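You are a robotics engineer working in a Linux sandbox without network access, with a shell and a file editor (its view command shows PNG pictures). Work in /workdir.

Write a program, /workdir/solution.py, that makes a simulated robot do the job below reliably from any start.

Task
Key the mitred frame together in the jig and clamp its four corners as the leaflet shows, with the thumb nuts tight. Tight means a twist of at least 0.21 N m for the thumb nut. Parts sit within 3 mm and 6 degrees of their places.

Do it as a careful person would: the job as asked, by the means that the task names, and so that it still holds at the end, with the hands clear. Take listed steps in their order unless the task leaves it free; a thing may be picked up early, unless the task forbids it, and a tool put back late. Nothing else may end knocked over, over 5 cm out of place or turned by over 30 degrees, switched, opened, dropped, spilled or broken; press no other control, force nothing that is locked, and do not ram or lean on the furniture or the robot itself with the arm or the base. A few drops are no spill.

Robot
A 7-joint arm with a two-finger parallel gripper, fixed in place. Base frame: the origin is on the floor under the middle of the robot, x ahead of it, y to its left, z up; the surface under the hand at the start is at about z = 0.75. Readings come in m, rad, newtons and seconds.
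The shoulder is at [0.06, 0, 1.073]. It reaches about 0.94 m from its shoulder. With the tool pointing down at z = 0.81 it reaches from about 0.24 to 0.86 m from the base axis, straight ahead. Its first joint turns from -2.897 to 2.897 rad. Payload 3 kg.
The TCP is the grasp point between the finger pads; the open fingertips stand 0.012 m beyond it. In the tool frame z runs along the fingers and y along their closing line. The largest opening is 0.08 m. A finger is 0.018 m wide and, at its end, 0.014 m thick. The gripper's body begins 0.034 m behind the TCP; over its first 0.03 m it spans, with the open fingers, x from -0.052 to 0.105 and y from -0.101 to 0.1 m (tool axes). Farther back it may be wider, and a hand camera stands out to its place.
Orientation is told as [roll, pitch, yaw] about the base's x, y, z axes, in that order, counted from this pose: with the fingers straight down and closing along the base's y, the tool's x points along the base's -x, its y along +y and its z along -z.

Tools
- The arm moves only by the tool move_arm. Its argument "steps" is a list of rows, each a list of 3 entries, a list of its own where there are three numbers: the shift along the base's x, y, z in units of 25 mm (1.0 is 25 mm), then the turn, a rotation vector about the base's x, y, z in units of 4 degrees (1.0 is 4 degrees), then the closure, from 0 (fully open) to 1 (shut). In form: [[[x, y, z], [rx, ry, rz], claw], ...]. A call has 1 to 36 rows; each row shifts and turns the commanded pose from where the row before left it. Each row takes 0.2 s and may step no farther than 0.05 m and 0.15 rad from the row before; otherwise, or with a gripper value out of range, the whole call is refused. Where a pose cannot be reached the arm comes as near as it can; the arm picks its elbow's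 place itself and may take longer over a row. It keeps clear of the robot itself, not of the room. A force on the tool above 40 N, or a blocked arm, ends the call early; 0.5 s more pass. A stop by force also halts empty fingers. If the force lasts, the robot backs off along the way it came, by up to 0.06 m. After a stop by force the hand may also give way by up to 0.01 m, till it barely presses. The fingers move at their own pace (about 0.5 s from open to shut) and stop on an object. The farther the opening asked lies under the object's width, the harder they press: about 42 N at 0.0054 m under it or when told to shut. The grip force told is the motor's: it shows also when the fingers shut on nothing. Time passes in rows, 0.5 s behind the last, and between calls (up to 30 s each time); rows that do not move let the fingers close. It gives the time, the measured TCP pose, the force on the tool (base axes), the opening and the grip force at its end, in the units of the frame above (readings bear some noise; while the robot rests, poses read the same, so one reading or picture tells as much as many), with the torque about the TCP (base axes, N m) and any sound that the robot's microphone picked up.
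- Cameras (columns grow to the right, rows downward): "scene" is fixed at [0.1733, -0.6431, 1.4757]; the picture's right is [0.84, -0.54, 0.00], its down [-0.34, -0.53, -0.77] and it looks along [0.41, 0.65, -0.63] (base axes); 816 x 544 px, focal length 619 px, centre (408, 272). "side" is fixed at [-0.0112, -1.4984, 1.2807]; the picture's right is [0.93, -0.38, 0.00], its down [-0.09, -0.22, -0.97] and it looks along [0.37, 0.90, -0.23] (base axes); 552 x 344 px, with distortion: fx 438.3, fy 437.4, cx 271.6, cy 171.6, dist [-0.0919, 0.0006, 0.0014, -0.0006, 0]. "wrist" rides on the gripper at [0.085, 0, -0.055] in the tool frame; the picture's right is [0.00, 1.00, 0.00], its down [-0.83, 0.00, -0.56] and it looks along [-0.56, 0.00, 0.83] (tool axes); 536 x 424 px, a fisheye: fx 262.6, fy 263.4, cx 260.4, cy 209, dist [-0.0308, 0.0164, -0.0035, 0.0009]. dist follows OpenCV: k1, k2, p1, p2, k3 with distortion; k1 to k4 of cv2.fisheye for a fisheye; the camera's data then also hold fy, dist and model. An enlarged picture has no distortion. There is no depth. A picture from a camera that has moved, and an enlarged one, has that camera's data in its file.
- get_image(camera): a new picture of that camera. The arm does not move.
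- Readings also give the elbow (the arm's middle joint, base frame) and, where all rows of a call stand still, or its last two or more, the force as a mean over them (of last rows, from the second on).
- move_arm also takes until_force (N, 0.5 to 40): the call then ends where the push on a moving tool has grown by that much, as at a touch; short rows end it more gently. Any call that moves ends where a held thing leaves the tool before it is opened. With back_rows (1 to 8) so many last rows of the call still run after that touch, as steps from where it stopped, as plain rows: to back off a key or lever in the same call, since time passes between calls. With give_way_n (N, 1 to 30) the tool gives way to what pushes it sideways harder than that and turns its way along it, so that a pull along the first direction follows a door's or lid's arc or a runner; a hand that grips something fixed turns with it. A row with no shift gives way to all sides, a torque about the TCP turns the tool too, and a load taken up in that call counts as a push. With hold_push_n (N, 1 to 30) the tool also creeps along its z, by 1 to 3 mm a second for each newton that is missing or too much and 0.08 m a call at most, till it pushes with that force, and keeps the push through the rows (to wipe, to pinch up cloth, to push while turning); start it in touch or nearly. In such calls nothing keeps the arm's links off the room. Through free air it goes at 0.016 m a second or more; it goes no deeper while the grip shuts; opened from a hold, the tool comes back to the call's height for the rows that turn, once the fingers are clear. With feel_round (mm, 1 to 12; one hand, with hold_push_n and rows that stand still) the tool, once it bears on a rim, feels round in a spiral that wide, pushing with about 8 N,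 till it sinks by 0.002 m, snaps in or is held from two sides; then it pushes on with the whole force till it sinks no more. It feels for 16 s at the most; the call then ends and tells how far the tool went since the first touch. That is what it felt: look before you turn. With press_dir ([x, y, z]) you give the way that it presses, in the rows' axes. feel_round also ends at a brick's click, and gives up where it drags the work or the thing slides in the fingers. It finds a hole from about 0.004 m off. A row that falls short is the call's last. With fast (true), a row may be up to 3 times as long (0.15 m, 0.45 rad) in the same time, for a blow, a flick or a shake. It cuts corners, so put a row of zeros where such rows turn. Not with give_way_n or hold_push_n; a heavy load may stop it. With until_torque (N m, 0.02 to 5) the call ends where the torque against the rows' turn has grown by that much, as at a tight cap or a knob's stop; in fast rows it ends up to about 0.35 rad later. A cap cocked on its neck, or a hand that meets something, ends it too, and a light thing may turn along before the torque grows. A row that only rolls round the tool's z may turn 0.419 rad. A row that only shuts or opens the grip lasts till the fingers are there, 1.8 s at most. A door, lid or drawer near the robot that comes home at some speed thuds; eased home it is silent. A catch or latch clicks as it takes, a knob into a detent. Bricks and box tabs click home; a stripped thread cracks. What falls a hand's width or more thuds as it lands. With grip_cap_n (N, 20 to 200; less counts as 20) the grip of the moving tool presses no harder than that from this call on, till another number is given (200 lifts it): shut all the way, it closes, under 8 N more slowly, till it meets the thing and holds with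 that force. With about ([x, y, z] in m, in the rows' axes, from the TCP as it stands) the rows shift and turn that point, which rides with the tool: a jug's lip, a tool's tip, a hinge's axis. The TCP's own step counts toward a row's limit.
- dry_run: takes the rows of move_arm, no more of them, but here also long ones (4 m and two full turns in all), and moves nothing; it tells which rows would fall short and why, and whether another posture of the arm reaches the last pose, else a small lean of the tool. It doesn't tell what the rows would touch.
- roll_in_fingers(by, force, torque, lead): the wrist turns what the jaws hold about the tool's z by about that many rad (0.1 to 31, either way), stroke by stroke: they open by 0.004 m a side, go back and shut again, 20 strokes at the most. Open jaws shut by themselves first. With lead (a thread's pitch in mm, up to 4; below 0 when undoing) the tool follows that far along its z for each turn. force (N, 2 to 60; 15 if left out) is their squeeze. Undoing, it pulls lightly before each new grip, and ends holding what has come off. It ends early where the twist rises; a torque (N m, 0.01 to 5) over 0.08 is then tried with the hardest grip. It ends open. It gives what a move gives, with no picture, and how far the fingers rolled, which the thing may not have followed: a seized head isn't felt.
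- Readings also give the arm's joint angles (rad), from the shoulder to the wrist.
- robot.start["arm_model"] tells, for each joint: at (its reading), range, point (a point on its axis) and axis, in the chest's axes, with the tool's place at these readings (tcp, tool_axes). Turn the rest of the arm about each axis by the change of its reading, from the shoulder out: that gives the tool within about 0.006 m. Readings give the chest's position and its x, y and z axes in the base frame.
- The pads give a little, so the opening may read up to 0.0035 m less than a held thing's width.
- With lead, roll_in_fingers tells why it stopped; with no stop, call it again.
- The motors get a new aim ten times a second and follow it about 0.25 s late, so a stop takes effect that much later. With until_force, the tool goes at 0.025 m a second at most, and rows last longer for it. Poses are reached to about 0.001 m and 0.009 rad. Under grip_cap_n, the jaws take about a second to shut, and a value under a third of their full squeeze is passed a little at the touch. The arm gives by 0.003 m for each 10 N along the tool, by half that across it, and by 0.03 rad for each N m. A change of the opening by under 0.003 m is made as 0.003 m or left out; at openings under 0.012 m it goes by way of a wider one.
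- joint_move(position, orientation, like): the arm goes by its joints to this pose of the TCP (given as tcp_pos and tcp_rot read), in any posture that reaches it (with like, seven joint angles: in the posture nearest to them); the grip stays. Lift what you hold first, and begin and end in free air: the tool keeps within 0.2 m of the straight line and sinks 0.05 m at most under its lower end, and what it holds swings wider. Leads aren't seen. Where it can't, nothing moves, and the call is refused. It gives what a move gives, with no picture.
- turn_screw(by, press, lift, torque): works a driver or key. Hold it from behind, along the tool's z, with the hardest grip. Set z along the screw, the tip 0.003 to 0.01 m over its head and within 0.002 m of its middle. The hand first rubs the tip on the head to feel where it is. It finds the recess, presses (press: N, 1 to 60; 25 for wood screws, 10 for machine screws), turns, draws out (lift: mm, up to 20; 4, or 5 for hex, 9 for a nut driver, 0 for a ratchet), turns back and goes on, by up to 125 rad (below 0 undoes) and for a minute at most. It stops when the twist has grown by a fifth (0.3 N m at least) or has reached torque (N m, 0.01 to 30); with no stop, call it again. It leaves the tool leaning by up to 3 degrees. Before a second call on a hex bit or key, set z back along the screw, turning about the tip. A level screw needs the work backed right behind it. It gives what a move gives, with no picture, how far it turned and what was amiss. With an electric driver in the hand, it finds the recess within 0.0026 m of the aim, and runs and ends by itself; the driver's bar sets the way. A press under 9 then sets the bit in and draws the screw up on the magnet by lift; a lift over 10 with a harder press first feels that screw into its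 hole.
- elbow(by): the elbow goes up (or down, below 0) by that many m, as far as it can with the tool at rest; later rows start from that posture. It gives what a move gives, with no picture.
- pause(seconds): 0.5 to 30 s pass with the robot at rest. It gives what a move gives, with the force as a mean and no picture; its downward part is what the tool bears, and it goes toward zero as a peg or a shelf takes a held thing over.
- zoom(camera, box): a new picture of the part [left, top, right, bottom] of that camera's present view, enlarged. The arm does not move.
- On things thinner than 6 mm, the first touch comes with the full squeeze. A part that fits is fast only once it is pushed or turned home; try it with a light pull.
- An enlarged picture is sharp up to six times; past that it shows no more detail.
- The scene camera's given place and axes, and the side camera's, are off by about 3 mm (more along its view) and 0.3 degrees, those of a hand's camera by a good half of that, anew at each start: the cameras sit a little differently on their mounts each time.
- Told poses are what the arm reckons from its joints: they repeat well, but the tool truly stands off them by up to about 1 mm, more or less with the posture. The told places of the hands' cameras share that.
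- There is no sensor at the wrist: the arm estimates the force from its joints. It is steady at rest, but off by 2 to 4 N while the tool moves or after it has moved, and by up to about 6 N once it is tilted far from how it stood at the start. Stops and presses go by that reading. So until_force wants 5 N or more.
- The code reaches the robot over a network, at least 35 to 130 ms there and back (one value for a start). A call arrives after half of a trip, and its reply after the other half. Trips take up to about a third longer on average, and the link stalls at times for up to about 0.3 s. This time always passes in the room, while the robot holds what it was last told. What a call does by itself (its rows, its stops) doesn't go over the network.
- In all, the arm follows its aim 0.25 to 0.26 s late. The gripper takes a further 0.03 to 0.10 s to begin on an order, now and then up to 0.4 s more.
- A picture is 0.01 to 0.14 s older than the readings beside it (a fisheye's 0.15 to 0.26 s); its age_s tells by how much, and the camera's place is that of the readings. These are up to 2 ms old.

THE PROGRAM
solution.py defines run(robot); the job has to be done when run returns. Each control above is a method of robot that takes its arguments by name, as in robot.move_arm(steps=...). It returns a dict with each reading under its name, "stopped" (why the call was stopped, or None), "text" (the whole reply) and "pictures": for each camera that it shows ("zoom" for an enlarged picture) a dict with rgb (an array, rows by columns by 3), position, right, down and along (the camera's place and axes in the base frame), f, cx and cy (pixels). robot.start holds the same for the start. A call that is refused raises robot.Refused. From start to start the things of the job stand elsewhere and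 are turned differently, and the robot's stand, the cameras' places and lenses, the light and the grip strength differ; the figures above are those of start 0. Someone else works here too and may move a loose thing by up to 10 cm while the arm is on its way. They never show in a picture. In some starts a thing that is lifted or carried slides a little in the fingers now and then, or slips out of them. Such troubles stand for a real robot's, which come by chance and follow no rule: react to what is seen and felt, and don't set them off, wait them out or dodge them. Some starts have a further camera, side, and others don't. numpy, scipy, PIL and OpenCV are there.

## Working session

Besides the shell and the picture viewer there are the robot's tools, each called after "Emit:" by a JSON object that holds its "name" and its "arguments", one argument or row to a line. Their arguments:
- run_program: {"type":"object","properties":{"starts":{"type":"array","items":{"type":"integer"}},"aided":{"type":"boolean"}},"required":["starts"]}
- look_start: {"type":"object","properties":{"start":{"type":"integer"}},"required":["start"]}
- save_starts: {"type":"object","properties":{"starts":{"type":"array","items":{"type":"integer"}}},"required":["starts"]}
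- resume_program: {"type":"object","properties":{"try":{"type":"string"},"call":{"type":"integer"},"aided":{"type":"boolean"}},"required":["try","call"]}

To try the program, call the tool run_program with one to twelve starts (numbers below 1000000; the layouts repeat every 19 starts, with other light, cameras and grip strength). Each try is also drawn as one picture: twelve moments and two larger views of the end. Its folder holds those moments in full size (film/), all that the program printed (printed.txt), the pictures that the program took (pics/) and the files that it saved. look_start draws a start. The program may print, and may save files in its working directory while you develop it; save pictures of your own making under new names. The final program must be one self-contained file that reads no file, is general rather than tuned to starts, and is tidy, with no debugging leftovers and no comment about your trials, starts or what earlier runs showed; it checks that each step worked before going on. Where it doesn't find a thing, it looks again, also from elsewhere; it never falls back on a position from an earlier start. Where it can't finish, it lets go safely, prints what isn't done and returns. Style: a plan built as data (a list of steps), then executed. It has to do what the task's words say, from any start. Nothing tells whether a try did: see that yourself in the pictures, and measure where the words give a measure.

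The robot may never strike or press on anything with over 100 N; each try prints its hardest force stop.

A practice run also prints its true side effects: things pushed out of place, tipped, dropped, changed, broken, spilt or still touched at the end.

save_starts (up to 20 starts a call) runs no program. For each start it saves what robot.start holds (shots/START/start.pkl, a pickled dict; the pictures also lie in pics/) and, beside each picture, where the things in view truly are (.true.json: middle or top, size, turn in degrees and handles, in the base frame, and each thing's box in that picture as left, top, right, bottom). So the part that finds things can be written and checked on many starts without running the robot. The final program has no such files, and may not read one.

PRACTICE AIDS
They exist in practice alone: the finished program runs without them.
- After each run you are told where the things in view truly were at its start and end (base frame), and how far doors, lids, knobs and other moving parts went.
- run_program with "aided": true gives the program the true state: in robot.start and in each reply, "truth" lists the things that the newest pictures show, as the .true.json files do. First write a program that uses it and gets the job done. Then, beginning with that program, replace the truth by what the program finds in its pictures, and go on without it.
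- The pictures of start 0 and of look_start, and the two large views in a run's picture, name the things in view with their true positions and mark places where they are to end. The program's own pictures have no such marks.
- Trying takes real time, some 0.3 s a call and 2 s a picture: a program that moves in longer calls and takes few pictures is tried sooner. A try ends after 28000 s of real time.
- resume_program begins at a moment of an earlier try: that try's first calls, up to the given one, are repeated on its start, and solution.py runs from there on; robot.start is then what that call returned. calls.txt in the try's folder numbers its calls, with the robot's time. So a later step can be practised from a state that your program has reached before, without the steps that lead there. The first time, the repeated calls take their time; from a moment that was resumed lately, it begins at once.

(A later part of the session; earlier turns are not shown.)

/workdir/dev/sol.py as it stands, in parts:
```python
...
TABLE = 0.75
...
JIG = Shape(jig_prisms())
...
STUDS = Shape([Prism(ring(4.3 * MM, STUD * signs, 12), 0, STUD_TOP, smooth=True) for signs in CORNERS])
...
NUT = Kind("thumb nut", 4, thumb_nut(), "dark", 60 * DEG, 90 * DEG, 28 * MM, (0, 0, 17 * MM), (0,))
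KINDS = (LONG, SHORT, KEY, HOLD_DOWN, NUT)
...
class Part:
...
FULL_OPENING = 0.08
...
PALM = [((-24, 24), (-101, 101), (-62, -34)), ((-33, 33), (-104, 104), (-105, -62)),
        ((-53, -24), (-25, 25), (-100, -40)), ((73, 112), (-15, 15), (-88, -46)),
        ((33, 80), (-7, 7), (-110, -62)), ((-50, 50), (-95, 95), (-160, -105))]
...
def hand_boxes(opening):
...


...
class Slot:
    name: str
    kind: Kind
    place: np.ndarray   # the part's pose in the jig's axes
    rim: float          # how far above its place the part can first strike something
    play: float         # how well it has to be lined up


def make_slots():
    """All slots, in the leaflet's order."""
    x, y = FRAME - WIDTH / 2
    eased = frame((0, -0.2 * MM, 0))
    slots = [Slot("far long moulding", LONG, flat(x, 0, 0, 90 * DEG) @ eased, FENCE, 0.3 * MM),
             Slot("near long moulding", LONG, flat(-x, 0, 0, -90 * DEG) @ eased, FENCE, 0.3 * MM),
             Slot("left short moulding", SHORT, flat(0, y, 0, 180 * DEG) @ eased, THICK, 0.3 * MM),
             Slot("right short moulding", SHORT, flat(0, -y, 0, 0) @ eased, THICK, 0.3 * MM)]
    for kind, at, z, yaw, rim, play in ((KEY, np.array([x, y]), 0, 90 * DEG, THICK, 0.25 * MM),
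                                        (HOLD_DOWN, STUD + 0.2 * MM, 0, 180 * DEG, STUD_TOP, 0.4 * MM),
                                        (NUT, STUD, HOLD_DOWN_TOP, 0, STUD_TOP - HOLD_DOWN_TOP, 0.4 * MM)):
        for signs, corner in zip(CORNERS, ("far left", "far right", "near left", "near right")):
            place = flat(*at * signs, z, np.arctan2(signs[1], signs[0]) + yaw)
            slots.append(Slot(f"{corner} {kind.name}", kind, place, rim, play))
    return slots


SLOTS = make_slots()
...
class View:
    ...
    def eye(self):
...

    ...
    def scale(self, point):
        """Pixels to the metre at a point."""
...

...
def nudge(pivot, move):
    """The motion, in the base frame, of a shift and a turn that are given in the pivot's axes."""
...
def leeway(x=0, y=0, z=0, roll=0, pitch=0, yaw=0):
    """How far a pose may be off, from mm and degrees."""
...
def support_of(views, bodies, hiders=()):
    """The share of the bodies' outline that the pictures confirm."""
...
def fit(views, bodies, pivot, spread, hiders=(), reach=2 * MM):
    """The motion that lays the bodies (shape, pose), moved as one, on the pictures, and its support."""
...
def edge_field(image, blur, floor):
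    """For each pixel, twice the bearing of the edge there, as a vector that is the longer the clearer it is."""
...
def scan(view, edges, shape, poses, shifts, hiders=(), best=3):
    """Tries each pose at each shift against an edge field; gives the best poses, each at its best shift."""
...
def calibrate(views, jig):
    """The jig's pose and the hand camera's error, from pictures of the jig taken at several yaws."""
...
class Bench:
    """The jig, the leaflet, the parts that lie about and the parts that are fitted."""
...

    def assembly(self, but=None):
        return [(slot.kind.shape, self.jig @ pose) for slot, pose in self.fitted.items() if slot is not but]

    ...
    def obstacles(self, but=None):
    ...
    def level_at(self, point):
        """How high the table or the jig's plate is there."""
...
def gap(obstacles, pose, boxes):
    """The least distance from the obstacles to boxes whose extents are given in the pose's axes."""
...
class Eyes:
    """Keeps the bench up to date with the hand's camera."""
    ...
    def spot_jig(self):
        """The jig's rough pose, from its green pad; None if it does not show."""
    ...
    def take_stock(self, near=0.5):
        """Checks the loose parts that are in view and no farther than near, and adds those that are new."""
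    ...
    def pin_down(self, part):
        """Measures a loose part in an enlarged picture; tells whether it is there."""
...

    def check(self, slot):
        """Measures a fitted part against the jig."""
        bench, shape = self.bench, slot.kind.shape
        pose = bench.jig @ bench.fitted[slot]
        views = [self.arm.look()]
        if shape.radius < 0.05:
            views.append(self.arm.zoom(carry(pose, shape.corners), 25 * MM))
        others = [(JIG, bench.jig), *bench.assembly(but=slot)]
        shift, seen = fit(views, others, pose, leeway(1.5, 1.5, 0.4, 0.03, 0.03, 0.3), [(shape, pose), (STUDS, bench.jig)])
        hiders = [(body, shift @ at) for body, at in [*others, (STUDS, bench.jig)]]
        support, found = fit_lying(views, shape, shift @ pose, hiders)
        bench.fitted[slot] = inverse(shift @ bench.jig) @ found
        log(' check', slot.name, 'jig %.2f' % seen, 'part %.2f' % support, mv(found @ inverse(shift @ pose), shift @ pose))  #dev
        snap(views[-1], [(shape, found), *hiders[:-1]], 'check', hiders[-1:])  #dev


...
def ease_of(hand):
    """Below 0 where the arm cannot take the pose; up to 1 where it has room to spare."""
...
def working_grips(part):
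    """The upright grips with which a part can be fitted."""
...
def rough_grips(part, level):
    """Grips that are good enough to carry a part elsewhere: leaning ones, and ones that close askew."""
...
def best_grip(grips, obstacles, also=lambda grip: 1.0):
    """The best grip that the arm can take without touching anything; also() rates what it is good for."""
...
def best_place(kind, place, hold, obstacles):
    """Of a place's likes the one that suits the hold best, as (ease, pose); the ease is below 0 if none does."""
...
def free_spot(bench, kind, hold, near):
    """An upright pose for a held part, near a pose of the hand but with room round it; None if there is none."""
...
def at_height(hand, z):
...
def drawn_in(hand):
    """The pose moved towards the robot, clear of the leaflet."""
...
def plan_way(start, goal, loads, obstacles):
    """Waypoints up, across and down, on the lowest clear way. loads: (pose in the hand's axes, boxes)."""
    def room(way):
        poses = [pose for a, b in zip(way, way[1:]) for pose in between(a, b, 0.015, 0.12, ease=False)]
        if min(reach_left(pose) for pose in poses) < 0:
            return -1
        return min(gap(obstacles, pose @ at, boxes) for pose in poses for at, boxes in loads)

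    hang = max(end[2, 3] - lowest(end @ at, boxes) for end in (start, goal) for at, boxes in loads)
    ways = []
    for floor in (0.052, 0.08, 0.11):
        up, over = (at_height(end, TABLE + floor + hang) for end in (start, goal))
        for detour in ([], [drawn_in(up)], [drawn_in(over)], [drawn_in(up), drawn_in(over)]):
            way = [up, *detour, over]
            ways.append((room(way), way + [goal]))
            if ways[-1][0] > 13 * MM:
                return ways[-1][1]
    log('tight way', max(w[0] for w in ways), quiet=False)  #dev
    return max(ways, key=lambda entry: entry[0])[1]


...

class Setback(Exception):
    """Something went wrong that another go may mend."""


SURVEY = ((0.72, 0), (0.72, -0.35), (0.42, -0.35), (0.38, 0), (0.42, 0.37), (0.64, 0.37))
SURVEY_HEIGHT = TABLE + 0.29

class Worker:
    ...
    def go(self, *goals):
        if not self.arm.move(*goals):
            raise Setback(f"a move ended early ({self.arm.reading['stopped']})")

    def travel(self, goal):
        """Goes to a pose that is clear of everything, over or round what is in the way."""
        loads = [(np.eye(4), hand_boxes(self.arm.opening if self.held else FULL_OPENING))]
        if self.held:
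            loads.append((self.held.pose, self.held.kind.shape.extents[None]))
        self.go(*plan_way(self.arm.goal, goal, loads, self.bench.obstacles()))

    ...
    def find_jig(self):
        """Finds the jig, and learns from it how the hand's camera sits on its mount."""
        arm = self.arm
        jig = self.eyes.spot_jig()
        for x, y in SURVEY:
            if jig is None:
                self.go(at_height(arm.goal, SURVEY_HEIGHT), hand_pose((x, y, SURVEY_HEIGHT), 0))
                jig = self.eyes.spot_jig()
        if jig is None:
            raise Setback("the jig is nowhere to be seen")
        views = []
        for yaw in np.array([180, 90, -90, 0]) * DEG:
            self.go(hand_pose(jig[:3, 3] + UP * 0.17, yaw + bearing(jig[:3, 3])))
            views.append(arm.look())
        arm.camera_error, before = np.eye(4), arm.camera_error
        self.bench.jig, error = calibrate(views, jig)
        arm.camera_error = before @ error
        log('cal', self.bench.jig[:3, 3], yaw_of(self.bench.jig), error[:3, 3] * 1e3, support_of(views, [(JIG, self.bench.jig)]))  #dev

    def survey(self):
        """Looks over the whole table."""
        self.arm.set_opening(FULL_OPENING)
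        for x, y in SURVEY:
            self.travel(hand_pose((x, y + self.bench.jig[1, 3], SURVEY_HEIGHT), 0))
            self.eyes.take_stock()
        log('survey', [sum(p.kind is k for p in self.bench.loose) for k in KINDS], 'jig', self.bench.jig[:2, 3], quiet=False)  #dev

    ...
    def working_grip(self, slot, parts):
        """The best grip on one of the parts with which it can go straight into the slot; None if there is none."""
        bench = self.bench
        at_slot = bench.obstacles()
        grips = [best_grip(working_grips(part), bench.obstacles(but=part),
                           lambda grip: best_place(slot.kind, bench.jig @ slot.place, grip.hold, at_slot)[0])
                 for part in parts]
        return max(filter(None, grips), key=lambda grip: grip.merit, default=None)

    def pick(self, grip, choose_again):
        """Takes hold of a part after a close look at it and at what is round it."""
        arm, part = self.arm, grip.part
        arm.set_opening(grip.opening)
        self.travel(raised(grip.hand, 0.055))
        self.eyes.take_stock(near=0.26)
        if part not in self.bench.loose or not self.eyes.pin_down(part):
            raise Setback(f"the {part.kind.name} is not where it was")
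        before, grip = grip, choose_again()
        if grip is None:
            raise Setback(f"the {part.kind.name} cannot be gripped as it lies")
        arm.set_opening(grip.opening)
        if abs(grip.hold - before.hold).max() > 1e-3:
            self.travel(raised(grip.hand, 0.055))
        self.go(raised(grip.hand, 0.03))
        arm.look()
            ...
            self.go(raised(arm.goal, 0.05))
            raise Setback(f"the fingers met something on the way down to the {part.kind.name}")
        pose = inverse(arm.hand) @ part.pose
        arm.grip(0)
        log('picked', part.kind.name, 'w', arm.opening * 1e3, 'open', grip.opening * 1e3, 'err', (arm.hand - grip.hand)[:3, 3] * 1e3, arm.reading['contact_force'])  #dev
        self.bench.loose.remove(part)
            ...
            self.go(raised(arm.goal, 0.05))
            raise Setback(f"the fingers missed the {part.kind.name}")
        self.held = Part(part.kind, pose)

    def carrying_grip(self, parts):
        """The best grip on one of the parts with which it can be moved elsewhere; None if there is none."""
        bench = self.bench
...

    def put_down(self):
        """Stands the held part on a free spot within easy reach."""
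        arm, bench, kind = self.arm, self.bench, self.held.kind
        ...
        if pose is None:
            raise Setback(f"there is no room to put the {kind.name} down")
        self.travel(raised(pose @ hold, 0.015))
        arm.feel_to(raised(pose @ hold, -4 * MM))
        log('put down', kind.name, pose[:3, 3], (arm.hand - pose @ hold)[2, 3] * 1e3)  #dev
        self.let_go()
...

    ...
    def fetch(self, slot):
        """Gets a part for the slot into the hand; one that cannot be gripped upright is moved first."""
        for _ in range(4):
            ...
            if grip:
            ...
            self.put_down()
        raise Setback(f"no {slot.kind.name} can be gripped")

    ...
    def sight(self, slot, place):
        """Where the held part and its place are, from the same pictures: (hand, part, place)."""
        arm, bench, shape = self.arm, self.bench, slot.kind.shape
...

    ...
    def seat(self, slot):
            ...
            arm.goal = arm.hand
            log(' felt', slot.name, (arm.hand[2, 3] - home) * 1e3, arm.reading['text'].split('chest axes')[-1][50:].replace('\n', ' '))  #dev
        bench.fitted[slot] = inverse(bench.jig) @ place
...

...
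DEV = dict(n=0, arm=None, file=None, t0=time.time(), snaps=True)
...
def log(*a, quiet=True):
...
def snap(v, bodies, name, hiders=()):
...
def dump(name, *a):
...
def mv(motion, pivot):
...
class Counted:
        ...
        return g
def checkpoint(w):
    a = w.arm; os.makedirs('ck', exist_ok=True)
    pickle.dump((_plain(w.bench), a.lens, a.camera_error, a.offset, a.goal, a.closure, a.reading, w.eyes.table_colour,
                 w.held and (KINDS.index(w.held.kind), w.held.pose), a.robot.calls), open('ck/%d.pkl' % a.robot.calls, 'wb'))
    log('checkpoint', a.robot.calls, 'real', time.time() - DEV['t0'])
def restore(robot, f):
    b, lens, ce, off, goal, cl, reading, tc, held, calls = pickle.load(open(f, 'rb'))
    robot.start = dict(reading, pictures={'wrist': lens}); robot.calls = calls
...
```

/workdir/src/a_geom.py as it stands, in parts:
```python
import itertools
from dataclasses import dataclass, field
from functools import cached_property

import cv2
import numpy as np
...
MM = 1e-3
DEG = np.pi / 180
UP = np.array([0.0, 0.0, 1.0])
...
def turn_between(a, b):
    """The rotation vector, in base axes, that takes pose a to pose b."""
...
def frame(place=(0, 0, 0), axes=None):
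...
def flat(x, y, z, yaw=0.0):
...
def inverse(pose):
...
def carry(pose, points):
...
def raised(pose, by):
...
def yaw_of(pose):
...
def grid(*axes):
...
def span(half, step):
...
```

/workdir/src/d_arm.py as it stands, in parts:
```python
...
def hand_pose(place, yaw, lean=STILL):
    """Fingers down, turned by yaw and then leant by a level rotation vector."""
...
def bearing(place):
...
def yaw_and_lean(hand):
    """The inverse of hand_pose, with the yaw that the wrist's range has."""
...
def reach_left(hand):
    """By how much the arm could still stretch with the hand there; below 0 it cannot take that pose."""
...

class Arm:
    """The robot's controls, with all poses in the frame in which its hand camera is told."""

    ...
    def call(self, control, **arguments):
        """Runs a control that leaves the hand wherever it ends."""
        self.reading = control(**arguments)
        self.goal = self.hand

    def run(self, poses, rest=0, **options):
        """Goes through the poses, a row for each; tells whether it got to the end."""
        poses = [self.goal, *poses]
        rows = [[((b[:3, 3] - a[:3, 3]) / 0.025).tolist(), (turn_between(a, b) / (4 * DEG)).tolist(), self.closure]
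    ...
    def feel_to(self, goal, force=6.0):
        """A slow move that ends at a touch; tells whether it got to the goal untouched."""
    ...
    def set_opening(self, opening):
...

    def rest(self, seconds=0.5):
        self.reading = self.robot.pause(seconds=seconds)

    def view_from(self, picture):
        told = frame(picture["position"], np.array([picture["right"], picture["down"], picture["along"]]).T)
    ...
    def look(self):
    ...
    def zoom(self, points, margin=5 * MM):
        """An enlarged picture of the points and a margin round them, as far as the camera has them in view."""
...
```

```bash
cd /workdir && cp -r src /tmp/src_bak1 && cat > src/g_worker.py <<'E'


# --------------------------------------------------------------------------- doing the job

SURVEY = ((0.72, 0), (0.72, -0.35), (0.42, -0.35), (0.38, 0), (0.42, 0.37), (0.64, 0.37))
SURVEY_HEIGHT = TABLE + 0.29
PITCH = 1.25            # of the studs' thread, in mm
TWIST = 0.35            # N m; tight means 0.21, and the wrist's reading of it is rough


class Worker:
    def __init__(self, robot):
        self.arm, self.bench = Arm(robot), Bench()
        self.eyes = Eyes(self.arm, self.bench)
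        self.held = None        # the part in the hand, with its pose in the hand's axes

    # ---- getting about

    def mind_load(self):
        if self.held and self.arm.opening < 6 * MM:
            name, self.held = self.held.kind.name, None
            raise Setback(f"the {name} slipped out of the fingers")

    def go(self, *goals):
        arrived = self.arm.move(*goals)
        if not arrived: log('STOPPED', self.arm.reading['text'].replace('\n', ' '))  #dev
        self.mind_load()
        if not arrived:
            raise Setback(f"a move ended early ({self.arm.reading['stopped']})")

    def travel(self, goal):
        """Goes to a pose that is clear of everything, over or round what is in the way."""
        loads = [(np.eye(4), hand_boxes(self.arm.opening if self.held else FULL_OPENING))]
        if self.held:
            loads.append((self.held.pose, self.held.kind.shape.extents[None]))
        self.go(*plan_way(self.arm.goal, goal, loads, self.bench.obstacles()))

    # ---- getting to know the table

    def find_jig(self):
        """Finds the jig, and learns from it how the hand's camera sits on its mount."""
        arm = self.arm
        jig = self.eyes.spot_jig()
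        for x, y in SURVEY:
            if jig is None:
                self.go(at_height(arm.goal, SURVEY_HEIGHT), hand_pose((x, y, SURVEY_HEIGHT), 0))
                jig = self.eyes.spot_jig()
        if jig is None:
            raise Setback("the jig is nowhere to be seen")
        views = []
        for yaw in np.array([180, 90, -90, 0]) * DEG:
            self.go(hand_pose(jig[:3, 3] + UP * 0.17, yaw + bearing(jig[:3, 3])))
            views.append(arm.look())
        jig, error = calibrate(views, jig)
        log('cal', jig[:3, 3], yaw_of(jig), error[:3, 3] * 1e3, support_of(views, [(JIG, jig)]))  #dev
        if support_of(views, [(JIG, jig)]) < 0.4:
            raise Setback("the pictures of the jig do not agree")
        self.bench.jig, arm.camera_error = jig, arm.camera_error @ error

    def lookouts(self):
        return [hand_pose((x, y + self.bench.jig[1, 3], SURVEY_HEIGHT), 0) for x, y in SURVEY]

    def survey(self):
        """Looks over the whole table."""
        self.arm.set_opening(FULL_OPENING)
        for lookout in self.lookouts():
            self.travel(lookout)
            self.eyes.take_stock()
        log('survey', [sum(p.kind is k for p in self.bench.loose) for k in KINDS], 'jig', self.bench.jig[:2, 3], 'leaflet', self.bench.leaflet is not None and self.bench.leaflet[:2, 3], quiet=False)  #dev

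    def search(self, kind):
        """Looks again until a part of that kind shows: first from above where the hand is, then from elsewhere."""
        arm = self.arm
        arm.set_opening(FULL_OPENING)
        here = drawn_in(hand_pose([*arm.goal[:2, 3], SURVEY_HEIGHT], 0))
        lookouts = sorted(self.lookouts(), key=lambda lookout: np.linalg.norm(lookout - here))
        turned = [lookout @ flat(0, 0, 0.06, yaw) for yaw in (-1.2, 1.2) for lookout in lookouts]
        for lookout in filter(lambda pose: ease_of(pose) > 0, [here, *lookouts, *turned]):
            self.travel(lookout)
            self.eyes.take_stock()
            if self.bench.stock(kind):
                return
        raise Setback(f"no {kind.name} is to be seen")

    # ---- picking up and putting down

    def working_grip(self, slot, parts):
        """The best grip on one of the parts with which it can go straight into the slot; None if there is none."""
        bench = self.bench
        at_slot = bench.obstacles()
        grips = [best_grip(working_grips(part), bench.obstacles(but=part),
                           lambda grip: best_place(slot.kind, bench.jig @ slot.place, grip.hold, at_slot)[0])
                 for part in parts]
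        return max(filter(None, grips), key=lambda grip: grip.merit, default=None)

    def carrying_grip(self, parts):
        """The best grip on one of the parts with which it can be moved elsewhere; None if there is none."""
        bench = self.bench
        grips = [best_grip(rough_grips(part, bench.level_at(part.middle)), bench.obstacles(but=part)) for part in parts]
        return max(filter(None, grips), key=lambda grip: grip.merit, default=None)

    def pick(self, grip, choose_again):
        """Takes hold of a part after a close look at it and at what is round it."""
        arm, part = self.arm, grip.part
        arm.set_opening(grip.opening)
        self.travel(raised(grip.hand, 0.055))
        self.eyes.take_stock(near=0.26)
        if part not in self.bench.loose or not self.eyes.pin_down(part):
            raise Setback(f"the {part.kind.name} is not where it was")
        before, grip = grip, choose_again()
        if grip is None:
            raise Setback(f"the {part.kind.name} cannot be gripped as it lies")
        arm.set_opening(grip.opening)
        if abs(grip.hold - before.hold).max() > 1e-3:
            self.travel(raised(grip.hand, 0.055))
        self.go(raised(grip.hand, 0.03))
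        arm.look()
        self.go(raised(grip.hand, 0.03))
        if not arm.feel_to(grip.hand, 7):
            log('met', (arm.hand - grip.hand)[:3, 3] * 1e3, arm.reading['text'].replace('\n', ' '))  #dev
            self.go(raised(arm.goal, 0.05))
            raise Setback(f"the fingers met something on the way down to the {part.kind.name}")
        pose = inverse(arm.hand) @ part.pose
        arm.grip(0)
        log('picked', part.kind.name, part.middle, 'lean', yaw_and_lean(grip.hand)[1], 'w', arm.opening * 1e3, 'open', grip.opening * 1e3, 'err', (arm.hand - grip.hand)[:3, 3] * 1e3, arm.reading['contact_force'], arm.reading['gripper_force'])  #dev
        self.bench.loose.remove(part)
        if not grip.width - 9 * MM < arm.opening < grip.width + 3 * MM:
            self.let_go()
            raise Setback(f"the fingers missed the {part.kind.name}")
        self.held = Part(part.kind, pose)

    def put_down(self):
        """Stands the held part on a free spot within easy reach."""
        arm, bench, kind = self.arm, self.bench, self.held.kind
        hold = inverse(self.held.pose)
        pose = free_spot(bench, kind, hold, arm.goal)
        if pose is None:
            raise Setback(f"there is no room to put the {kind.name} down")
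        self.travel(raised(pose @ hold, 0.025))
        arm.feel_to(raised(pose @ hold, -4 * MM))
        log('put down', kind.name, pose[:3, 3], (arm.hand - pose @ hold)[2, 3] * 1e3)  #dev
        bench.loose.append(Part(kind, pose))
        self.let_go()

    def let_go(self):
        self.held = None
        self.arm.grip(self.arm.opening + 8 * MM)
        self.go(raised(self.arm.goal, 0.06))

    def fetch(self, slot):
        """Gets a part for the slot into the hand; one that cannot be gripped upright is moved first."""
        for _ in range(4):
            if not self.bench.stock(slot.kind):
                self.search(slot.kind)
            parts = self.bench.stock(slot.kind)
            grip = self.working_grip(slot, parts)
            if grip:
                return self.pick(grip, lambda: self.working_grip(slot, [grip.part]))
            grip = self.carrying_grip(parts)
            if grip is None:
                break
            self.pick(grip, lambda: self.carrying_grip([grip.part]))
            self.put_down()
        raise Setback(f"no {slot.kind.name} can be gripped")

    # ---- fitting

    def sight(self, place):
        """Where the held part and its place are, from the same pictures: (hand, part, place)."""
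        arm, bench, shape = self.arm, self.bench, self.held.kind.shape
        views = [arm.look()]
        if shape.radius < 0.05:
            views.append(arm.zoom([carry(at, shape.corners) for at in (arm.hand @ self.held.pose, place)], 12 * MM))
        pose = self.eyes.find_held(views[-1], self.held)
        marks, hiders = [(JIG, bench.jig), *bench.assembly()], [(shape, pose), (STUDS, bench.jig)]
        shift, seen = fit(views, marks, place, leeway(1.5, 1.5, 0.4, 0.03, 0.03, 0.3), hiders)
        log(' sight', 'jig %.2f' % seen, mv(shift, place))  #dev
        snap(views[-1], [(shape, pose)] + [(s, shift @ p) for s, p in marks], 'sight', hiders[1:])  #dev
        return views[0].hand, pose, shift @ place

    def line_up(self, slot, place):
        """Brings the held part just over its place; gives the height of the hand at which the part is home."""
        corners = slot.kind.shape.corners
        for share in (1, 1, 0.7, 0.5, 0.5, 0):
            hand, pose, target = self.sight(place)
            over = raised(target, slot.rim + 5 * MM)
            move = np.r_[(over - pose)[:3, 3], turn_between(pose, over)]
            if np.linalg.norm(move[3:5]) < 0.5 * DEG:
                move[3:5] = 0
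            pivot = frame(pose[:3, 3])
            miss = np.linalg.norm((carry(nudge(pivot, move) @ pose, corners) - carry(pose, corners))[:, :2], axis=1).max()
            log('  miss', miss * 1e3, move * 1e3)  #dev
            if (miss < slot.play / max(share, 0.1) and abs(move[2]) < 3 * MM) or not share:
                return hand[2, 3] - (pose[2, 3] - target[2, 3])
            self.go(nudge(pivot, move * share) @ hand)

    def lower(self, slot, home):
        """Lets the held part down into its place, feeling round for the way in if it stops short."""
        arm = self.arm
        arm.feel_to(raised(arm.goal, home - 4 * MM - arm.hand[2, 3]))
        self.mind_load()
        log(' lowered', slot.name, (arm.hand[2, 3] - home) * 1e3, arm.reading['contact_force'], bool(arm.reading['stopped']))  #dev
        if arm.hand[2, 3] - home > slot.short:
            arm.run([], rest=2, hold_push_n=10, feel_round=3)
            arm.goal = arm.hand
            self.mind_load()
            log(' felt', slot.name, (arm.hand[2, 3] - home) * 1e3, arm.reading['text'].split('chest axes')[-1][50:].replace('\n', ' '))  #dev
        if arm.hand[2, 3] - home > slot.short:
            self.go(raised(arm.goal, 0.03))
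            raise Setback(f"the {slot.kind.name} does not go into its place")

    def install(self, slot):
        """Fetches a part and fits it."""
        arm, bench = self.arm, self.bench
        if not self.held:
            self.fetch(slot)
        hold = inverse(self.held.pose)
        place = best_place(slot.kind, bench.jig @ slot.place, hold, bench.obstacles())[1]
        self.travel(raised(place, slot.rim + 20 * MM) @ hold)
        home = self.line_up(slot, place)
        self.lower(slot, home)
        bench.fitted[slot] = inverse(bench.jig) @ place
        if slot.kind is NUT:
            self.tighten(slot, home)
        self.let_go()
        self.eyes.check(slot)

    def tighten(self, slot, home):
        """Runs the nut between the fingers down its stud, until it takes the twist."""
        arm, self.held = self.arm, None
        room = min(gap(self.bench.obstacles(but=slot), arm.hand @ flat(0, 0, 7 * MM, yaw), np.array(PALM) * MM) for yaw in span(np.pi, 0.1))  #dev
        log(' sweep room', room * 1e3, quiet=room > 0.012)  #dev
        for _ in range(6):
            arm.call(arm.robot.roll_in_fingers, by=25, lead=PITCH, torque=TWIST)
            log(' roll', (arm.hand[2, 3] - home) * 1e3, arm.reading['tcp_rot'], arm.reading['text'].split('chest axes')[-1][50:].replace('\n', ' '))  #dev
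            if arm.reading["stopped"]:
                break
        if "twist" not in (arm.reading["stopped"] or ""):
            log('NOT TIGHT', slot.name, arm.reading['stopped'], quiet=False)  #dev

    def withdraw(self):
        """Ends with an open hand, well above the table."""
        if self.held:
            self.put_down()
        if self.bench.jig is not None:
            self.travel(hand_pose(self.bench.jig[:3, 3] + [-0.05, 0, 0.2], 0))
        self.arm.grip(FULL_OPENING)
        self.arm.look()  #dev
E
cat > src/h_plan.py <<'E'


# --------------------------------------------------------------------------- the plan

@dataclass
class Step:
    name: str
    action: Callable
    arguments: tuple = ()
    tries: int = 3


PLAN = [Step("find the jig", Worker.find_jig),
        Step("look over the table", Worker.survey),
        *(Step(f"fit the {slot.name}", Worker.install, (slot,), tries=6) for slot in SLOTS)]


def carry_out(worker, step):
    """Tries a step until it works; tells whether it did."""
    checkpoint(worker, step)  #dev
    for _ in range(step.tries):
        try:
            step.action(worker, *step.arguments)
            return True
        except Setback as setback:
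            print(f"{step.name}: {setback}")
            log('SETBACK', step.name, setback)  #dev
    return False


def run(robot):
    worker = Worker(robot)
    worker, first = dev_worker(robot)  #dev
    left = list(itertools.dropwhile(lambda step: carry_out(worker, step), PLAN))  #final
    left = list(itertools.dropwhile(lambda step: carry_out(worker, step), PLAN[first:]))  #dev
    carry_out(worker, Step("move clear", Worker.withdraw))
    print("Not done: " + "; ".join(step.name for step in left) if left else "Done.")
E
python3 - <<'E'
import re
p='/workdir/src/a_geom.py'; s=open(p).read()
s=s.replace("from dataclasses import dataclass, field\nfrom functools import cached_property\n","from dataclasses import dataclass\nfrom functools import cached_property\nfrom typing import Callable\n")
open(p,'w').write(s)
p='/workdir/src/d_arm.py'; s=open(p).read()
s=s.replace('''class Arm:
''','''class Setback(Exception):
    """Something went wrong that another go may mend."""


class Arm:
''')
s=s.replace('''        self.reading = control(**arguments)
        self.goal = self.hand
''','''        try:
            self.reading = control(**arguments)
        except self.robot.Refused as refusal:
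            raise Setback(f"the robot refused a call ({refusal})") from refusal
        self.goal = self.hand
''')
s=s.replace('''    def rest(self, seconds=0.5):
        self.reading = self.robot.pause(seconds=seconds)

''','')
open(p,'w').write(s)
p='/workdir/src/b_parts.py'; s=open(p).read()
s=s.replace('''    play: float         # how well it has to be lined up
''','''    play: float         # how well it has to be lined up
    short: float = 2 * MM   # how far above its place it may stop when it is let down
''')
s=s.replace("FENCE, 0.3 * MM)","FENCE, 0.5 * MM)").replace("THICK, 0.3 * MM)","THICK, 0.5 * MM)").replace("THICK, 0.25 * MM)","THICK, 0.35 * MM)")
s=s.replace('''slots.append(Slot(f"{corner} {kind.name}", kind, place, rim, play))''','''slots.append(Slot(f"{corner} {kind.name}", kind, place, rim, play, (9 if kind is NUT else 2) * MM))''')
open(p,'w').write(s)
p='/workdir/src/e_bench.py'; s=open(p).read()
s=s.replace('''    def assembly(self, but=None):''','''    def stock(self, kind):
        return [part for part in self.loose if part.kind is kind]

    def assembly(self, but=None):''')
s=s.replace('''    def check(self, slot):''','''    def find_held(self, view, part):
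        """The pose of the part in the hand. If it has slid, its pose in the hand's axes is set right too."""
        shape, pose = part.kind.shape, view.hand @ part.pose
        motion, support = fit([view], [(shape, pose)], view.hand, leeway(3, 1, 0.4, 0.3, 0.5, 1), reach=2.5 * MM)
        log(' held %.2f' % support, part.kind.name, mv(motion, view.hand), 'w', view.opening * 1e3)  #dev
        dump('held', view, KINDS.index(part.kind), part.pose, self.bench)  #dev
        if support < 0.7:
            edges = edge_field(view.rgb, MM * view.scale(view.hand[:3, 3]), 6 * view.grain)
            poses = [nudge(view.hand, leeway(pitch=angle / DEG)) @ pose for angle in span(0.5, 1.6 * MM / shape.radius)]
            shifts = grid(span(12 * MM, MM), [0], np.arange(-2, 13, 2) * MM) @ view.hand[:3, :3].T
            for guess in scan(view, edges, shape, poses, shifts):
                slide, seen = fit([view], [(shape, guess)], view.hand, leeway(3, 1, 3, 0.3, 3, 1))
                log('  slid? %.2f' % seen, mv(slide @ guess @ inverse(pose), view.hand))  #dev
                if seen > support + 0.1:
                    motion, support = slide @ guess @ inverse(pose), seen - 0.1
                    part.pose = inverse(view.hand) @ motion @ pose
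        return motion @ pose

    def check(self, slot):''')
open(p,'w').write(s)
p='/workdir/src/f_grips.py'; s=open(p).read()
s=s.replace("log('tight way', max(w[0] for w in ways), quiet=False)  #dev","log('tight way', max(w[0] for w in ways), start[:3, 3], yaw_and_lean(start), reach_left(start), goal[:3, 3], yaw_and_lean(goal), reach_left(goal))  #dev")
open(p,'w').write(s)
E
cat > dev/build.py <<'E'
import sys,glob,os,re
src=''.join(open(f).read() for f in sorted(glob.glob('/workdir/src/[a-z]_*.py')))
hooks=open('/workdir/dev/hooks.py').read()
devsrc=''.join(l for l in src.splitlines(True) if not l.rstrip().endswith('#final'))
open('/workdir/dev/sol.py','w').write(devsrc+hooks)
if len(sys.argv)>1:
    out=devsrc+hooks
    if sys.argv[1]=='dev': pass
    elif sys.argv[1].endswith('.pkl'): out+=f"\nDEV['resume']={os.path.abspath(sys.argv[1])!r}\n"
    else: out+=open(f'/workdir/dev/tail_{sys.argv[1]}.py').read()
else:
    out=''.join(l.replace('  #final','') for l in src.splitlines(True) if not l.rstrip().endswith('#dev'))
open('/workdir/solution.py','w').write(out)
E
python3 - <<'E'
p='/workdir/dev/hooks.py'; s=open(p).read()
s=s.replace("def checkpoint(w):","def checkpoint(w, step=None):")
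s=s.replace("a.robot.calls), open('ck","a.robot.calls, PLAN.index(step) if step in PLAN else 99), open('ck")
s=s.replace("log('checkpoint', a.robot.calls, 'real'","log('checkpoint', a.robot.calls, step and step.name, 'real'")
s=s.replace("held, calls = pickle.load(open(f, 'rb'))","held, calls, DEV['first'] = pickle.load(open(f, 'rb'))")
s+='''def dev_worker(robot):
    DEV['dump'] = True
    w = restore(Counted(robot), DEV['resume']) if DEV.get('resume') else Worker(Counted(robot))
    DEV['arm'] = w.arm
    return w, DEV.get('first', 0)
'''
open(p,'w').write(s)
E
python3 dev/build.py dev && dev/py -c "
import sys; sys.path.insert(0,'/workdir'); import solution; print(len(solution.PLAN))"; df -h /workdir | tail -1; du -sh runs
```

```text
18
/dev/vda        252G  2.2G   80G   3% /
724M	runs
```

Emit:
{"name": "run_program", "arguments": {
  "starts": [0,5,17,2]
}}

```text
start 0: the program ran to its end; ended at 1035 s after 436 calls; force stops 0; side effects: none; picture: runs/013_start0/film.png
truly, at the start (base frame, m): long mitred moulding middle [0.689, 0.378, 0.759], turned -178.0 degrees; short mitred moulding middle [0.673, 0.509, 0.759], turned -1.0 degrees; long mitred moulding middle [0.53, 0.446, 0.759], turned 0.0 degrees; short mitred moulding middle [0.542, 0.643, 0.759], turned -60.0 degrees; butterfly key middle [0.785, -0.172, 0.764], turned -18.0 degrees; corner hold-down middle [0.466, 0.051, 0.765], turned 53.0 degrees; butterfly key middle [0.694, -0.059, 0.764], turned -19.0 degrees; corner hold-down middle [0.632, -0.181, 0.765], turned -99.0 degrees; butterfly key middle [0.617, -0.291, 0.764], turned 16.0 degrees; corner hold-down middle [0.825, -0.299, 0.765], turned 36.0 degrees; butterfly key middle [0.566, -0.36, 0.764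], turned -126.0 degrees; corner hold-down middle [0.365, -0.149, 0.765], turned 28.0 degrees; thumb nut middle [0.689, -0.278, 0.759], turned 9.0 degrees; thumb nut middle [0.714, -0.143, 0.759], turned 171.0 degrees; thumb nut middle [0.545, -0.077, 0.759], turned 111.0 degrees; thumb nut middle [0.476, -0.19, 0.759], turned 15.0 degrees
truly, at the end (base frame, m): long mitred moulding middle [0.737, 0.15, 0.777], turned 90.0 degrees; short mitred moulding middle [0.666, 0.252, 0.777], turned -180.0 degrees; long mitred moulding middle [0.593, 0.15, 0.777], turned -90.0 degrees; short mitred moulding middle [0.665, 0.048, 0.777], turned 0.0 degrees; butterfly key middle [0.737, 0.252, 0.782], turned -48.0 degrees; corner hold-down middle [0.567, 0.279, 0.783], turned -45.0 degrees; butterfly key middle [0.737, 0.047, 0.782], turned 45.0 degrees; corner hold-down middle [0.764, 0.279, 0.783], turned -135.0 degrees; butterfly key middle [0.594, 0.253, 0.782], turned -134.0 degrees; corner hold-down middle [0.565, 0.02, 0.783], turned 44.0 degrees; butterfly key middle [0.593, 0.048, 0.782], turned -45.0 degrees; corner hold-down middle [0.764, 0.021, 0.783], turned 135.0 degrees; thumb nut middle [0.771, 0.014, 0.807], turned -69.0 degrees; thumb nut middle [0.788, 0.408, 0.759], turned 23.0 degrees; thumb nut middle [0.559, 0.286, 0.807], turned -131.0 degrees; thumb nut middle [0.559, 0.014, 0.807], turned -102.0 degrees
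  53.5 survey [2, 2, 4, 4, 4] jig [0.6638,0.1498] leaflet [0.8484,0.0606]
 476.9 NOT TIGHT far left thumb nut the grip shut on nothing
Done.

start 5: the program ran to its end; ended at 127 s after 107 calls; force stops 0; side effects: none; picture: runs/013_start5/film.png
truly, at the start (base frame, m): long mitred moulding middle [0.582, 0.221, 0.759], turned -2.0 degrees; short mitred moulding middle [0.698, 0.398, 0.759], turned -6.0 degrees; long mitred moulding middle [0.636, 0.285, 0.759], turned 2.0 degrees; short mitred moulding middle [0.699, 0.535, 0.759], turned 148.0 degrees; butterfly key middle [0.74, -0.223, 0.764], turned -146.0 degrees; corner hold-down middle [0.454, -0.339, 0.765], turned -164.0 degrees; butterfly key middle [0.697, -0.407, 0.764], turned 122.0 degrees; corner hold-down middle [0.48, -0.241, 0.765], turned -2.0 degrees; butterfly key middle [0.587, -0.233, 0.764], turned 132.0 degrees; corner hold-down middle [0.679, -0.353, 0.765], turned -1.0 degrees; butterfly key middle [0.524, -0.293, 0.764], turned 9.0 degrees; corner hold-down middle [0.865, -0.285, 0.765], turned -68.0 degrees; thumb nut middle [0.637, -0.241, 0.759], turned -63.0 degrees; thumb nut middle [0.465, -0.021, 0.759], turned 132.0 degrees; thumb nut middle [0.751, -0.398, 0.759], turned -137.0 degrees; thumb nut middle [0.629, -0.408, 0.759], turned 175.0 degrees
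truly, at the end (base frame, m): long mitred moulding middle [0.593, -0.001, 0.777], turned -90.0 degrees; short mitred moulding middle [0.665, 0.102, 0.777], turned 180.0 degrees; long mitred moulding middle [0.737, -0.001, 0.777], turned 90.0 degrees; short mitred moulding middle [0.699, 0.535, 0.759], turned 148.0 degrees; butterfly key middle [0.74, -0.223, 0.764], turned -146.0 degrees; corner hold-down middle [0.454, -0.339, 0.765], turned -164.0 degrees; butterfly key middle [0.697, -0.407, 0.764], turned 122.0 degrees; corner hold-down middle [0.48, -0.241, 0.765], turned -2.0 degrees; butterfly key middle [0.587, -0.233, 0.764], turned 132.0 degrees; corner hold-down middle [0.679, -0.353, 0.765], turned -1.0 degrees; butterfly key middle [0.524, -0.293, 0.764], turned 9.0 degrees; corner hold-down middle [0.865, -0.285, 0.765], turned -68.0 degrees; thumb nut middle [0.637, -0.241, 0.759], turned -63.0 degrees; thumb nut middle [0.465, -0.021, 0.759], turned 132.0 degrees; thumb nut middle [0.751, -0.398, 0.759], turned -137.0 degrees; thumb nut middle [0.629, -0.408, 0.759], turned 175.0 degrees
  48.1 survey [2, 2, 4, 4, 4] jig [0.6643,0.0013] leaflet [0.8499,0.0697]
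fit the right short moulding: no short moulding can be gripped
fit the right short moulding: no short moulding can be gripped
fit the right short moulding: no short moulding can be gripped
fit the right short moulding: no short moulding can be gripped
fit the right short moulding: no short moulding can be gripped
fit the right short moulding: no short moulding can be gripped
Not done: fit the right short moulding; fit the far left butterfly key; fit the far right butterfly key; fit the near left butterfly key; fit the near right butterfly key; fit the far left hold-down; fit the far right hold-down; fit the near left hold-down; fit the near right hold-down; fit the far left thumb nut; fit the far right thumb nut; fit the near left thumb nut; fit the near right thumb nut

start 17: the program ran to its end; ended at 255 s after 210 calls; force stops 0; side effects: none; picture: runs/013_start17/film.png
truly, at the start (base frame, m): long mitred moulding middle [0.602, 0.373, 0.759], turned 177.0 degrees; short mitred moulding middle [0.763, 0.531, 0.759], turned 16.0 degrees; long mitred moulding middle [0.662, 0.437, 0.759], turned 0.0 degrees; short mitred moulding middle [0.515, 0.535, 0.759], turned -29.0 degrees; butterfly key middle [0.731, -0.22, 0.764], turned -44.0 degrees; corner hold-down middle [0.472, -0.1, 0.765], turned -5.0 degrees; butterfly key middle [0.946, -0.12, 0.764], turned 90.0 degrees; corner hold-down middle [0.531, -0.288, 0.765], turned 82.0 degrees; butterfly key middle [0.61, -0.079, 0.764], turned -49.0 degrees; corner hold-down middle [0.722, -0.124, 0.765], turned -112.0 degrees; butterfly key middle [0.836, -0.135, 0.764], turned -170.0 degrees; corner hold-down middle [0.634, -0.18, 0.765], turned 79.0 degrees; thumb nut middle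 [0.352, -0.161, 0.759], turned -113.0 degrees; thumb nut middle [0.468, 0.08, 0.759], turned 92.0 degrees; thumb nut middle [0.444, -0.276, 0.759], turned 88.0 degrees; thumb nut middle [0.765, -0.052, 0.759], turned -6.0 degrees
truly, at the end (base frame, m): long mitred moulding middle [0.593, 0.15, 0.777], turned -90.0 degrees; short mitred moulding middle [0.665, 0.048, 0.777], turned 0.0 degrees; long mitred moulding middle [0.737, 0.15, 0.777], turned 90.0 degrees; short mitred moulding middle [0.665, 0.252, 0.777], turned 180.0 degrees; butterfly key middle [0.737, 0.048, 0.782], turned 45.0 degrees; corner hold-down middle [0.472, -0.1, 0.765], turned -5.0 degrees; butterfly key middle [0.946, -0.12, 0.764], turned 90.0 degrees; corner hold-down middle [0.531, -0.288, 0.765], turned 82.0 degrees; butterfly key middle [0.737, 0.252, 0.782], turned -45.0 degrees; corner hold-down middle [0.722, -0.124, 0.765], turned -112.0 degrees; butterfly key middle [0.593, 0.252, 0.782], turned 46.0 degrees; corner hold-down middle [0.634, -0.18, 0.765], turned 79.0 degrees; thumb nut middle [0.352, -0.161, 0.759], turned -113.0 degrees; thumb nut middle [0.468, 0.08, 0.759], turned 92.0 degrees; thumb nut middle [0.444, -0.276, 0.759], turned 88.0 degrees; thumb nut middle [0.765, -0.052, 0.759], turned -6.0 degrees
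  48.8 survey [2, 2, 4, 4, 4] jig [0.6646,0.1507] leaflet [0.8495,0.1949]
fit the near right butterfly key: no butterfly key can be gripped
fit the near right butterfly key: no butterfly key can be gripped
fit the near right butterfly key: no butterfly key can be gripped
fit the near right butterfly key: no butterfly key can be gripped
fit the near right butterfly key: no butterfly key can be gripped
fit the near right butterfly key: no butterfly key can be gripped
Not done: fit the near right butterfly key; fit the far left hold-down; fit the far right hold-down; fit the near left hold-down; fit the near right hold-down; fit the far left thumb nut; fit the far right thumb nut; fit the near left thumb nut; fit the near right thumb nut

start 2: the program ran to its end; ended at 106 s after 95 calls; force stops 0; side effects: none; picture: runs/013_start2/film.png
truly, at the start (base frame, m): long mitred moulding middle [0.7, 0.322, 0.759], turned 174.0 degrees; short mitred moulding middle [0.679, 0.472, 0.759], turned 1.0 degrees; long mitred moulding middle [0.646, 0.39, 0.759], turned 0.0 degrees; short mitred moulding middle [0.489, 0.547, 0.759], turned 43.0 degrees; butterfly key middle [0.839, 0.175, 0.764], turned 146.0 degrees; corner hold-down middle [0.616, -0.434, 0.765], turned -113.0 degrees; butterfly key middle [0.616, -0.333, 0.764], turned 65.0 degrees; corner hold-down middle [0.457, 0.054, 0.765], turned -118.0 degrees; butterfly key middle [0.847, -0.014, 0.764], turned 33.0 degrees; corner hold-down middle [0.47, -0.172, 0.765], turned 142.0 degrees; butterfly key middle [0.504, -0.293, 0.764], turned 2.0 degrees; corner hold-down middle [0.9, -0.197, 0.765], turned -91.0 degrees; thumb nut middle [0.763, -0.168, 0.759], turned -151.0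 degrees; thumb nut middle [0.716, -0.248, 0.759], turned 83.0 degrees; thumb nut middle [0.888, -0.279, 0.759], turned -75.0 degrees; thumb nut middle [0.391, -0.255, 0.759], turned 24.0 degrees
truly, at the end (base frame, m): long mitred moulding middle [0.649, 0.333, 0.759], turned 174.0 degrees; short mitred moulding middle [0.679, 0.472, 0.759], turned 1.0 degrees; long mitred moulding middle [0.646, 0.39, 0.759], turned 0.0 degrees; short mitred moulding middle [0.489, 0.547, 0.759], turned 43.0 degrees; butterfly key middle [0.839, 0.175, 0.764], turned 146.0 degrees; corner hold-down middle [0.616, -0.434, 0.765], turned -113.0 degrees; butterfly key middle [0.616, -0.333, 0.764], turned 65.0 degrees; corner hold-down middle [0.457, 0.054, 0.765], turned -118.0 degrees; butterfly key middle [0.847, -0.014, 0.764], turned 33.0 degrees; corner hold-down middle [0.47, -0.172, 0.765], turned 142.0 degrees; butterfly key middle [0.504, -0.293, 0.764], turned 2.0 degrees; corner hold-down middle [0.9, -0.197, 0.765], turned -91.0 degrees; thumb nut middle [0.763, -0.168, 0.759], turned -151.0 degrees; thumb nut middle [0.716, -0.248, 0.759], turned 83.0 degrees; thumb nut middle [0.888, -0.279, 0.759], turned -75.0 degrees; thumb nut middle [0.391, -0.255, 0.759], turned 24.0 degrees
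  49.9 survey [2, 2, 4, 4, 4] jig [0.6636,0.0995] leaflet [0.8804,0.1242]
fit the far long moulding: the long moulding is not where it was
fit the far long moulding: the fingers met something on the way down to the long moulding
fit the far long moulding: the fingers met something on the way down to the long moulding
fit the far long moulding: the fingers met something on the way down to the long moulding
fit the far long moulding: the fingers met something on the way down to the long moulding
fit the far long moulding: the fingers met something on the way down to the long moulding
Not done: fit the far long moulding; fit the near long moulding; fit the left short moulding; fit the right short moulding; fit the far left butterfly key; fit the far right butterfly key; fit the near left butterfly key; fit the near right butterfly key; fit the far left hold-down; fit the far right hold-down; fit the near left hold-down; fit the near right hold-down; fit the far left thumb nut; fit the far right thumb nut; fit the near left thumb nut; fit the near right thumb nut
```

```bash
cd /workdir && grep -n -A28 "checkpoint.*far left thumb" runs/013_start0/log.txt | cut -c1-260; echo; grep -v "patch\|still" runs/013_start2/log.txt | cut -c1-420 | head -24; grep "real" runs/013_start0/log.txt | cut -c1-100 | tail -7
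```

```text
305: 432.2 checkpoint 331 fit the far left thumb nut real 361.515
306- 436.4   still thumb nut 1.000 1.681
307- 436.4   still thumb nut 0.750 0.346
308- 436.4 pin thumb nut 1.000 [0.15 1.50 0.00|0.0 0.0 -5.6]
309- 442.6 picked thumb nut [0.7126,-0.1425,0.7595] lean [0.,-0.,0.] w 27.200 open 40.000 err [-0.1,0.03,-1.22] [0.5, 1.1, -0.5] 41.400
310- 447.8  held 0.94 thumb nut [-0.11 0.29 0.07|0.8 6.9 -1.8] w 27.200
311- 447.8  sight jig 0.58 [0.09 -0.02 0.24|0.0 -0.1 -0.6]
312- 447.8   miss 1.423 [0.95,1.01,-13.72,7.36,-7.58,-3.76]
313- 449.5  held 0.94 thumb nut [-0.09 0.31 0.06|0.8 6.5 -2.5] w 27.200
314- 449.5  sight jig 0.56 [0.39 -0.02 0.29|-0.0 -0.0 -0.0]
315- 449.5   miss 0.538 [-0.35,-0.31,0.39,0.,0.,4.97]
316- 451.2  held 0.94 thumb nut [-0.10 0.31 0.06|0.7 6.4 -2.5] w 27.200
317- 451.2  sight jig 0.58 [0.14 0.17 0.06|0.0 -0.0 0.1]
318- 451.2   miss 0.675 [-0.49,-0.37,-0.6,0.,0.,-3.82]
319- 453.0  held 0.94 thumb nut [-0.09 0.31 0.05|0.6 6.0 -2.3] w 27.200
320- 453.0  sight jig 0.57 [0.39 0.21 0.15|-0.0 -0.0 -0.2]
321- 453.0   miss 0.562 [0.02,0.5,0.42,0.,0.,-4.09]
322- 454.9  lowered far left thumb nut 7.781 [0.6, 1.8, -1.4] True
323- 454.9  sweep room 28.351
324- 476.9  roll 6.981 [-0.003, -0.007, 1.658] 0]] fingers rolled: 2.269 strokes: 2 stopped: the grip shut on nothing
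325- 476.9 NOT TIGHT far left thumb nut the grip shut on nothing
326- 479.6  check far left thumb nut jig 0.69 part 0.07 [-0.75 2.87 -0.00|-0.1 0.1 137.3]
327- 479.6 checkpoint 357 fit the far right thumb nut real 395.770
328- 485.1   still thumb nut 1.000 0.399
329- 485.1 pin thumb nut 0.962 [0.45 0.07 0.00|0.0 0.0 3.4]
330- 491.3 picked thumb nut [0.6876,-0.2769,0.7595] lean [0.,-0.,0.] w 27.200 open 40.000 err [-0.2962,-0.3427,0.0245] [-0.9, 0.4, -0.2] 41.800
331- 495.0  held 0.94 thumb nut [0.32 -0.02 -0.24|-0.6 4.4 -0.1] w 27.200
332- 495.0  sight jig 0.56 [0.01 0.61 0.26|-0.0 -0.0 1.5]
333- 495.0   miss 1.301 [1.15,-0.49,-15.21,0.,0.,3.16]

   0.0 checkpoint 0 find the jig real 0.129
   0.0 jig 0.865 [0.6647,0.1009,0.768] -0.000
  21.0 cal [0.6636,0.0995,0.7681] 0.001 [-0.03,-1.78,2.6] 0.905
  21.0 checkpoint 9 look over the table real 11.464
  49.9 survey [2, 2, 4, 4, 4] jig [0.6636,0.0995] leaflet [0.8804,0.1242]
  49.9 checkpoint 50 fit the far long moulding real 50.354
  57.7 gone long moulding [0.6986,0.3223,0.7591]
  57.7 SETBACK fit the far long moulding the long moulding is not where it was
  64.2 pin long moulding 0.910 [0.30 -0.57 0.00|0.0 0.0 -0.4]
  69.0 met [-0.18,0.6,10.18] time_s: 69.0 tcp_pos: [0.6316, 0.3894, 0.7805] tcp_rot: [-0.005, 0.002, -0.007] contact_force: [0.8, 0.0, 3.4] wrist_torque: [-0.12, 0.03, -0.05] gripper_width: 0.0481 gripper_force: 0.5 joint angles: [0.518, 0.841, 0.093, 1.587, -0.108, 0.724, 0.668] elbow: [0.308, 0.1501, 1.2219] joints allow a turn about the tool's z of: [1.92, -4.712] chest position: [0.0001, 0.0001, 1.0732] chest axe
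  70.5 SETBACK fit the far long moulding the fingers met something on the way down to the long moulding
  72.0 pin long moulding 0.877 [0.05 -0.02 0.00|0.0 0.0 -0.2]
  76.7 met [0.12,0.43,10.39] time_s: 76.7 tcp_pos: [0.6317, 0.3891, 0.7807] tcp_rot: [-0.003, 0.002, -0.007] contact_force: [0.5, -1.2, 2.0] wrist_torque: [0.13, 0.02, 0.01] gripper_width: 0.0481 gripper_force: 0.0 joint angles: [0.518, 0.84, 0.093, 1.587, -0.106, 0.723, 0.667] elbow: [0.3081, 0.1497, 1.223] joints allow a turn about the tool's z of: [1.92, -4.712] chest position: [0.0001, 0.0001, 1.0732] chest axes:
  78.2 SETBACK fit the far long moulding the fingers met something on the way down to the long moulding
  79.8 pin long moulding 0.880 [0.03 0.03 0.00|0.0 0.0 -0.6]
  84.4 met [0.22,-0.71,10.13] time_s: 84.4 tcp_pos: [0.632, 0.3882, 0.7806] tcp_rot: [-0.004, 0.002, 0.002] contact_force: [1.5, -0.6, 0.9] wrist_torque: [0.1, 0.07, -0.01] gripper_width: 0.0481 gripper_force: 0.1 joint angles: [0.518, 0.84, 0.091, 1.588, -0.106, 0.721, 0.656] elbow: [0.308, 0.1498, 1.2229] joints allow a turn about the tool's z of: [1.92, -4.712] chest position: [0.0001, 0.0001, 1.0732] chest axes: 
  86.0 SETBACK fit the far long moulding the fingers met something on the way down to the long moulding
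  87.5 pin long moulding 0.903 [0.01 -0.04 0.00|0.0 0.0 0.5]
  92.2 met [0.18,-0.54,10.36] time_s: 92.2 tcp_pos: [0.6317, 0.3882, 0.7808] tcp_rot: [0.0, -0.003, -0.005] contact_force: [-0.8, 0.1, 1.5] wrist_torque: [0.08, -0.01, -0.06] gripper_width: 0.0481 gripper_force: 0.0 joint angles: [0.52, 0.836, 0.087, 1.595, -0.103, 0.712, 0.663] elbow: [0.3081, 0.15, 1.224] joints allow a turn about the tool's z of: [1.92, -4.712] chest position: [0.0001, 0.0001, 1.0732] chest axes: 
  93.7 SETBACK fit the far long moulding the fingers met something on the way down to the long moulding
  95.3 pin long moulding 0.883 [-0.11 0.23 0.00|0.0 0.0 0.3]
 100.1 met [0.25,0.23,9.67] time_s: 100.1 tcp_pos: [0.6321, 0.3891, 0.7803] tcp_rot: [-0.007, 0.002, 0.0] contact_force: [0.5, 0.1, 0.8] wrist_torque: [-0.07, 0.07, 0.01] gripper_width: 0.0481 gripper_force: 0.4 joint angles: [0.524, 0.841, 0.086, 1.585, -0.103, 0.726, 0.66] elbow: [0.3081, 0.1511, 1.222] joints allow a turn about the tool's z of: [1.92, -4.712] chest position: [0.0001, 0.0001, 1.0732] chest axes: [[
 101.6 SETBACK fit the far long moulding the fingers met something on the way down to the long moulding
 101.6 checkpoint 92 move clear real 78.783
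 329.1 checkpoint 264 fit the near left hold-down real 275.134
 364.4 checkpoint 292 fit the near right hold-down real 305.975
 432.2 checkpoint 331 fit the far left thumb nut real 361.515
 479.6 checkpoint 357 fit the far right thumb nut real 395.770
 663.6 checkpoint 382 fit the near left thumb nut real 515.004
 846.5 checkpoint 408 fit the near right thumb nut real 636.651
1030.6 checkpoint 433 move clear real 755.865
```

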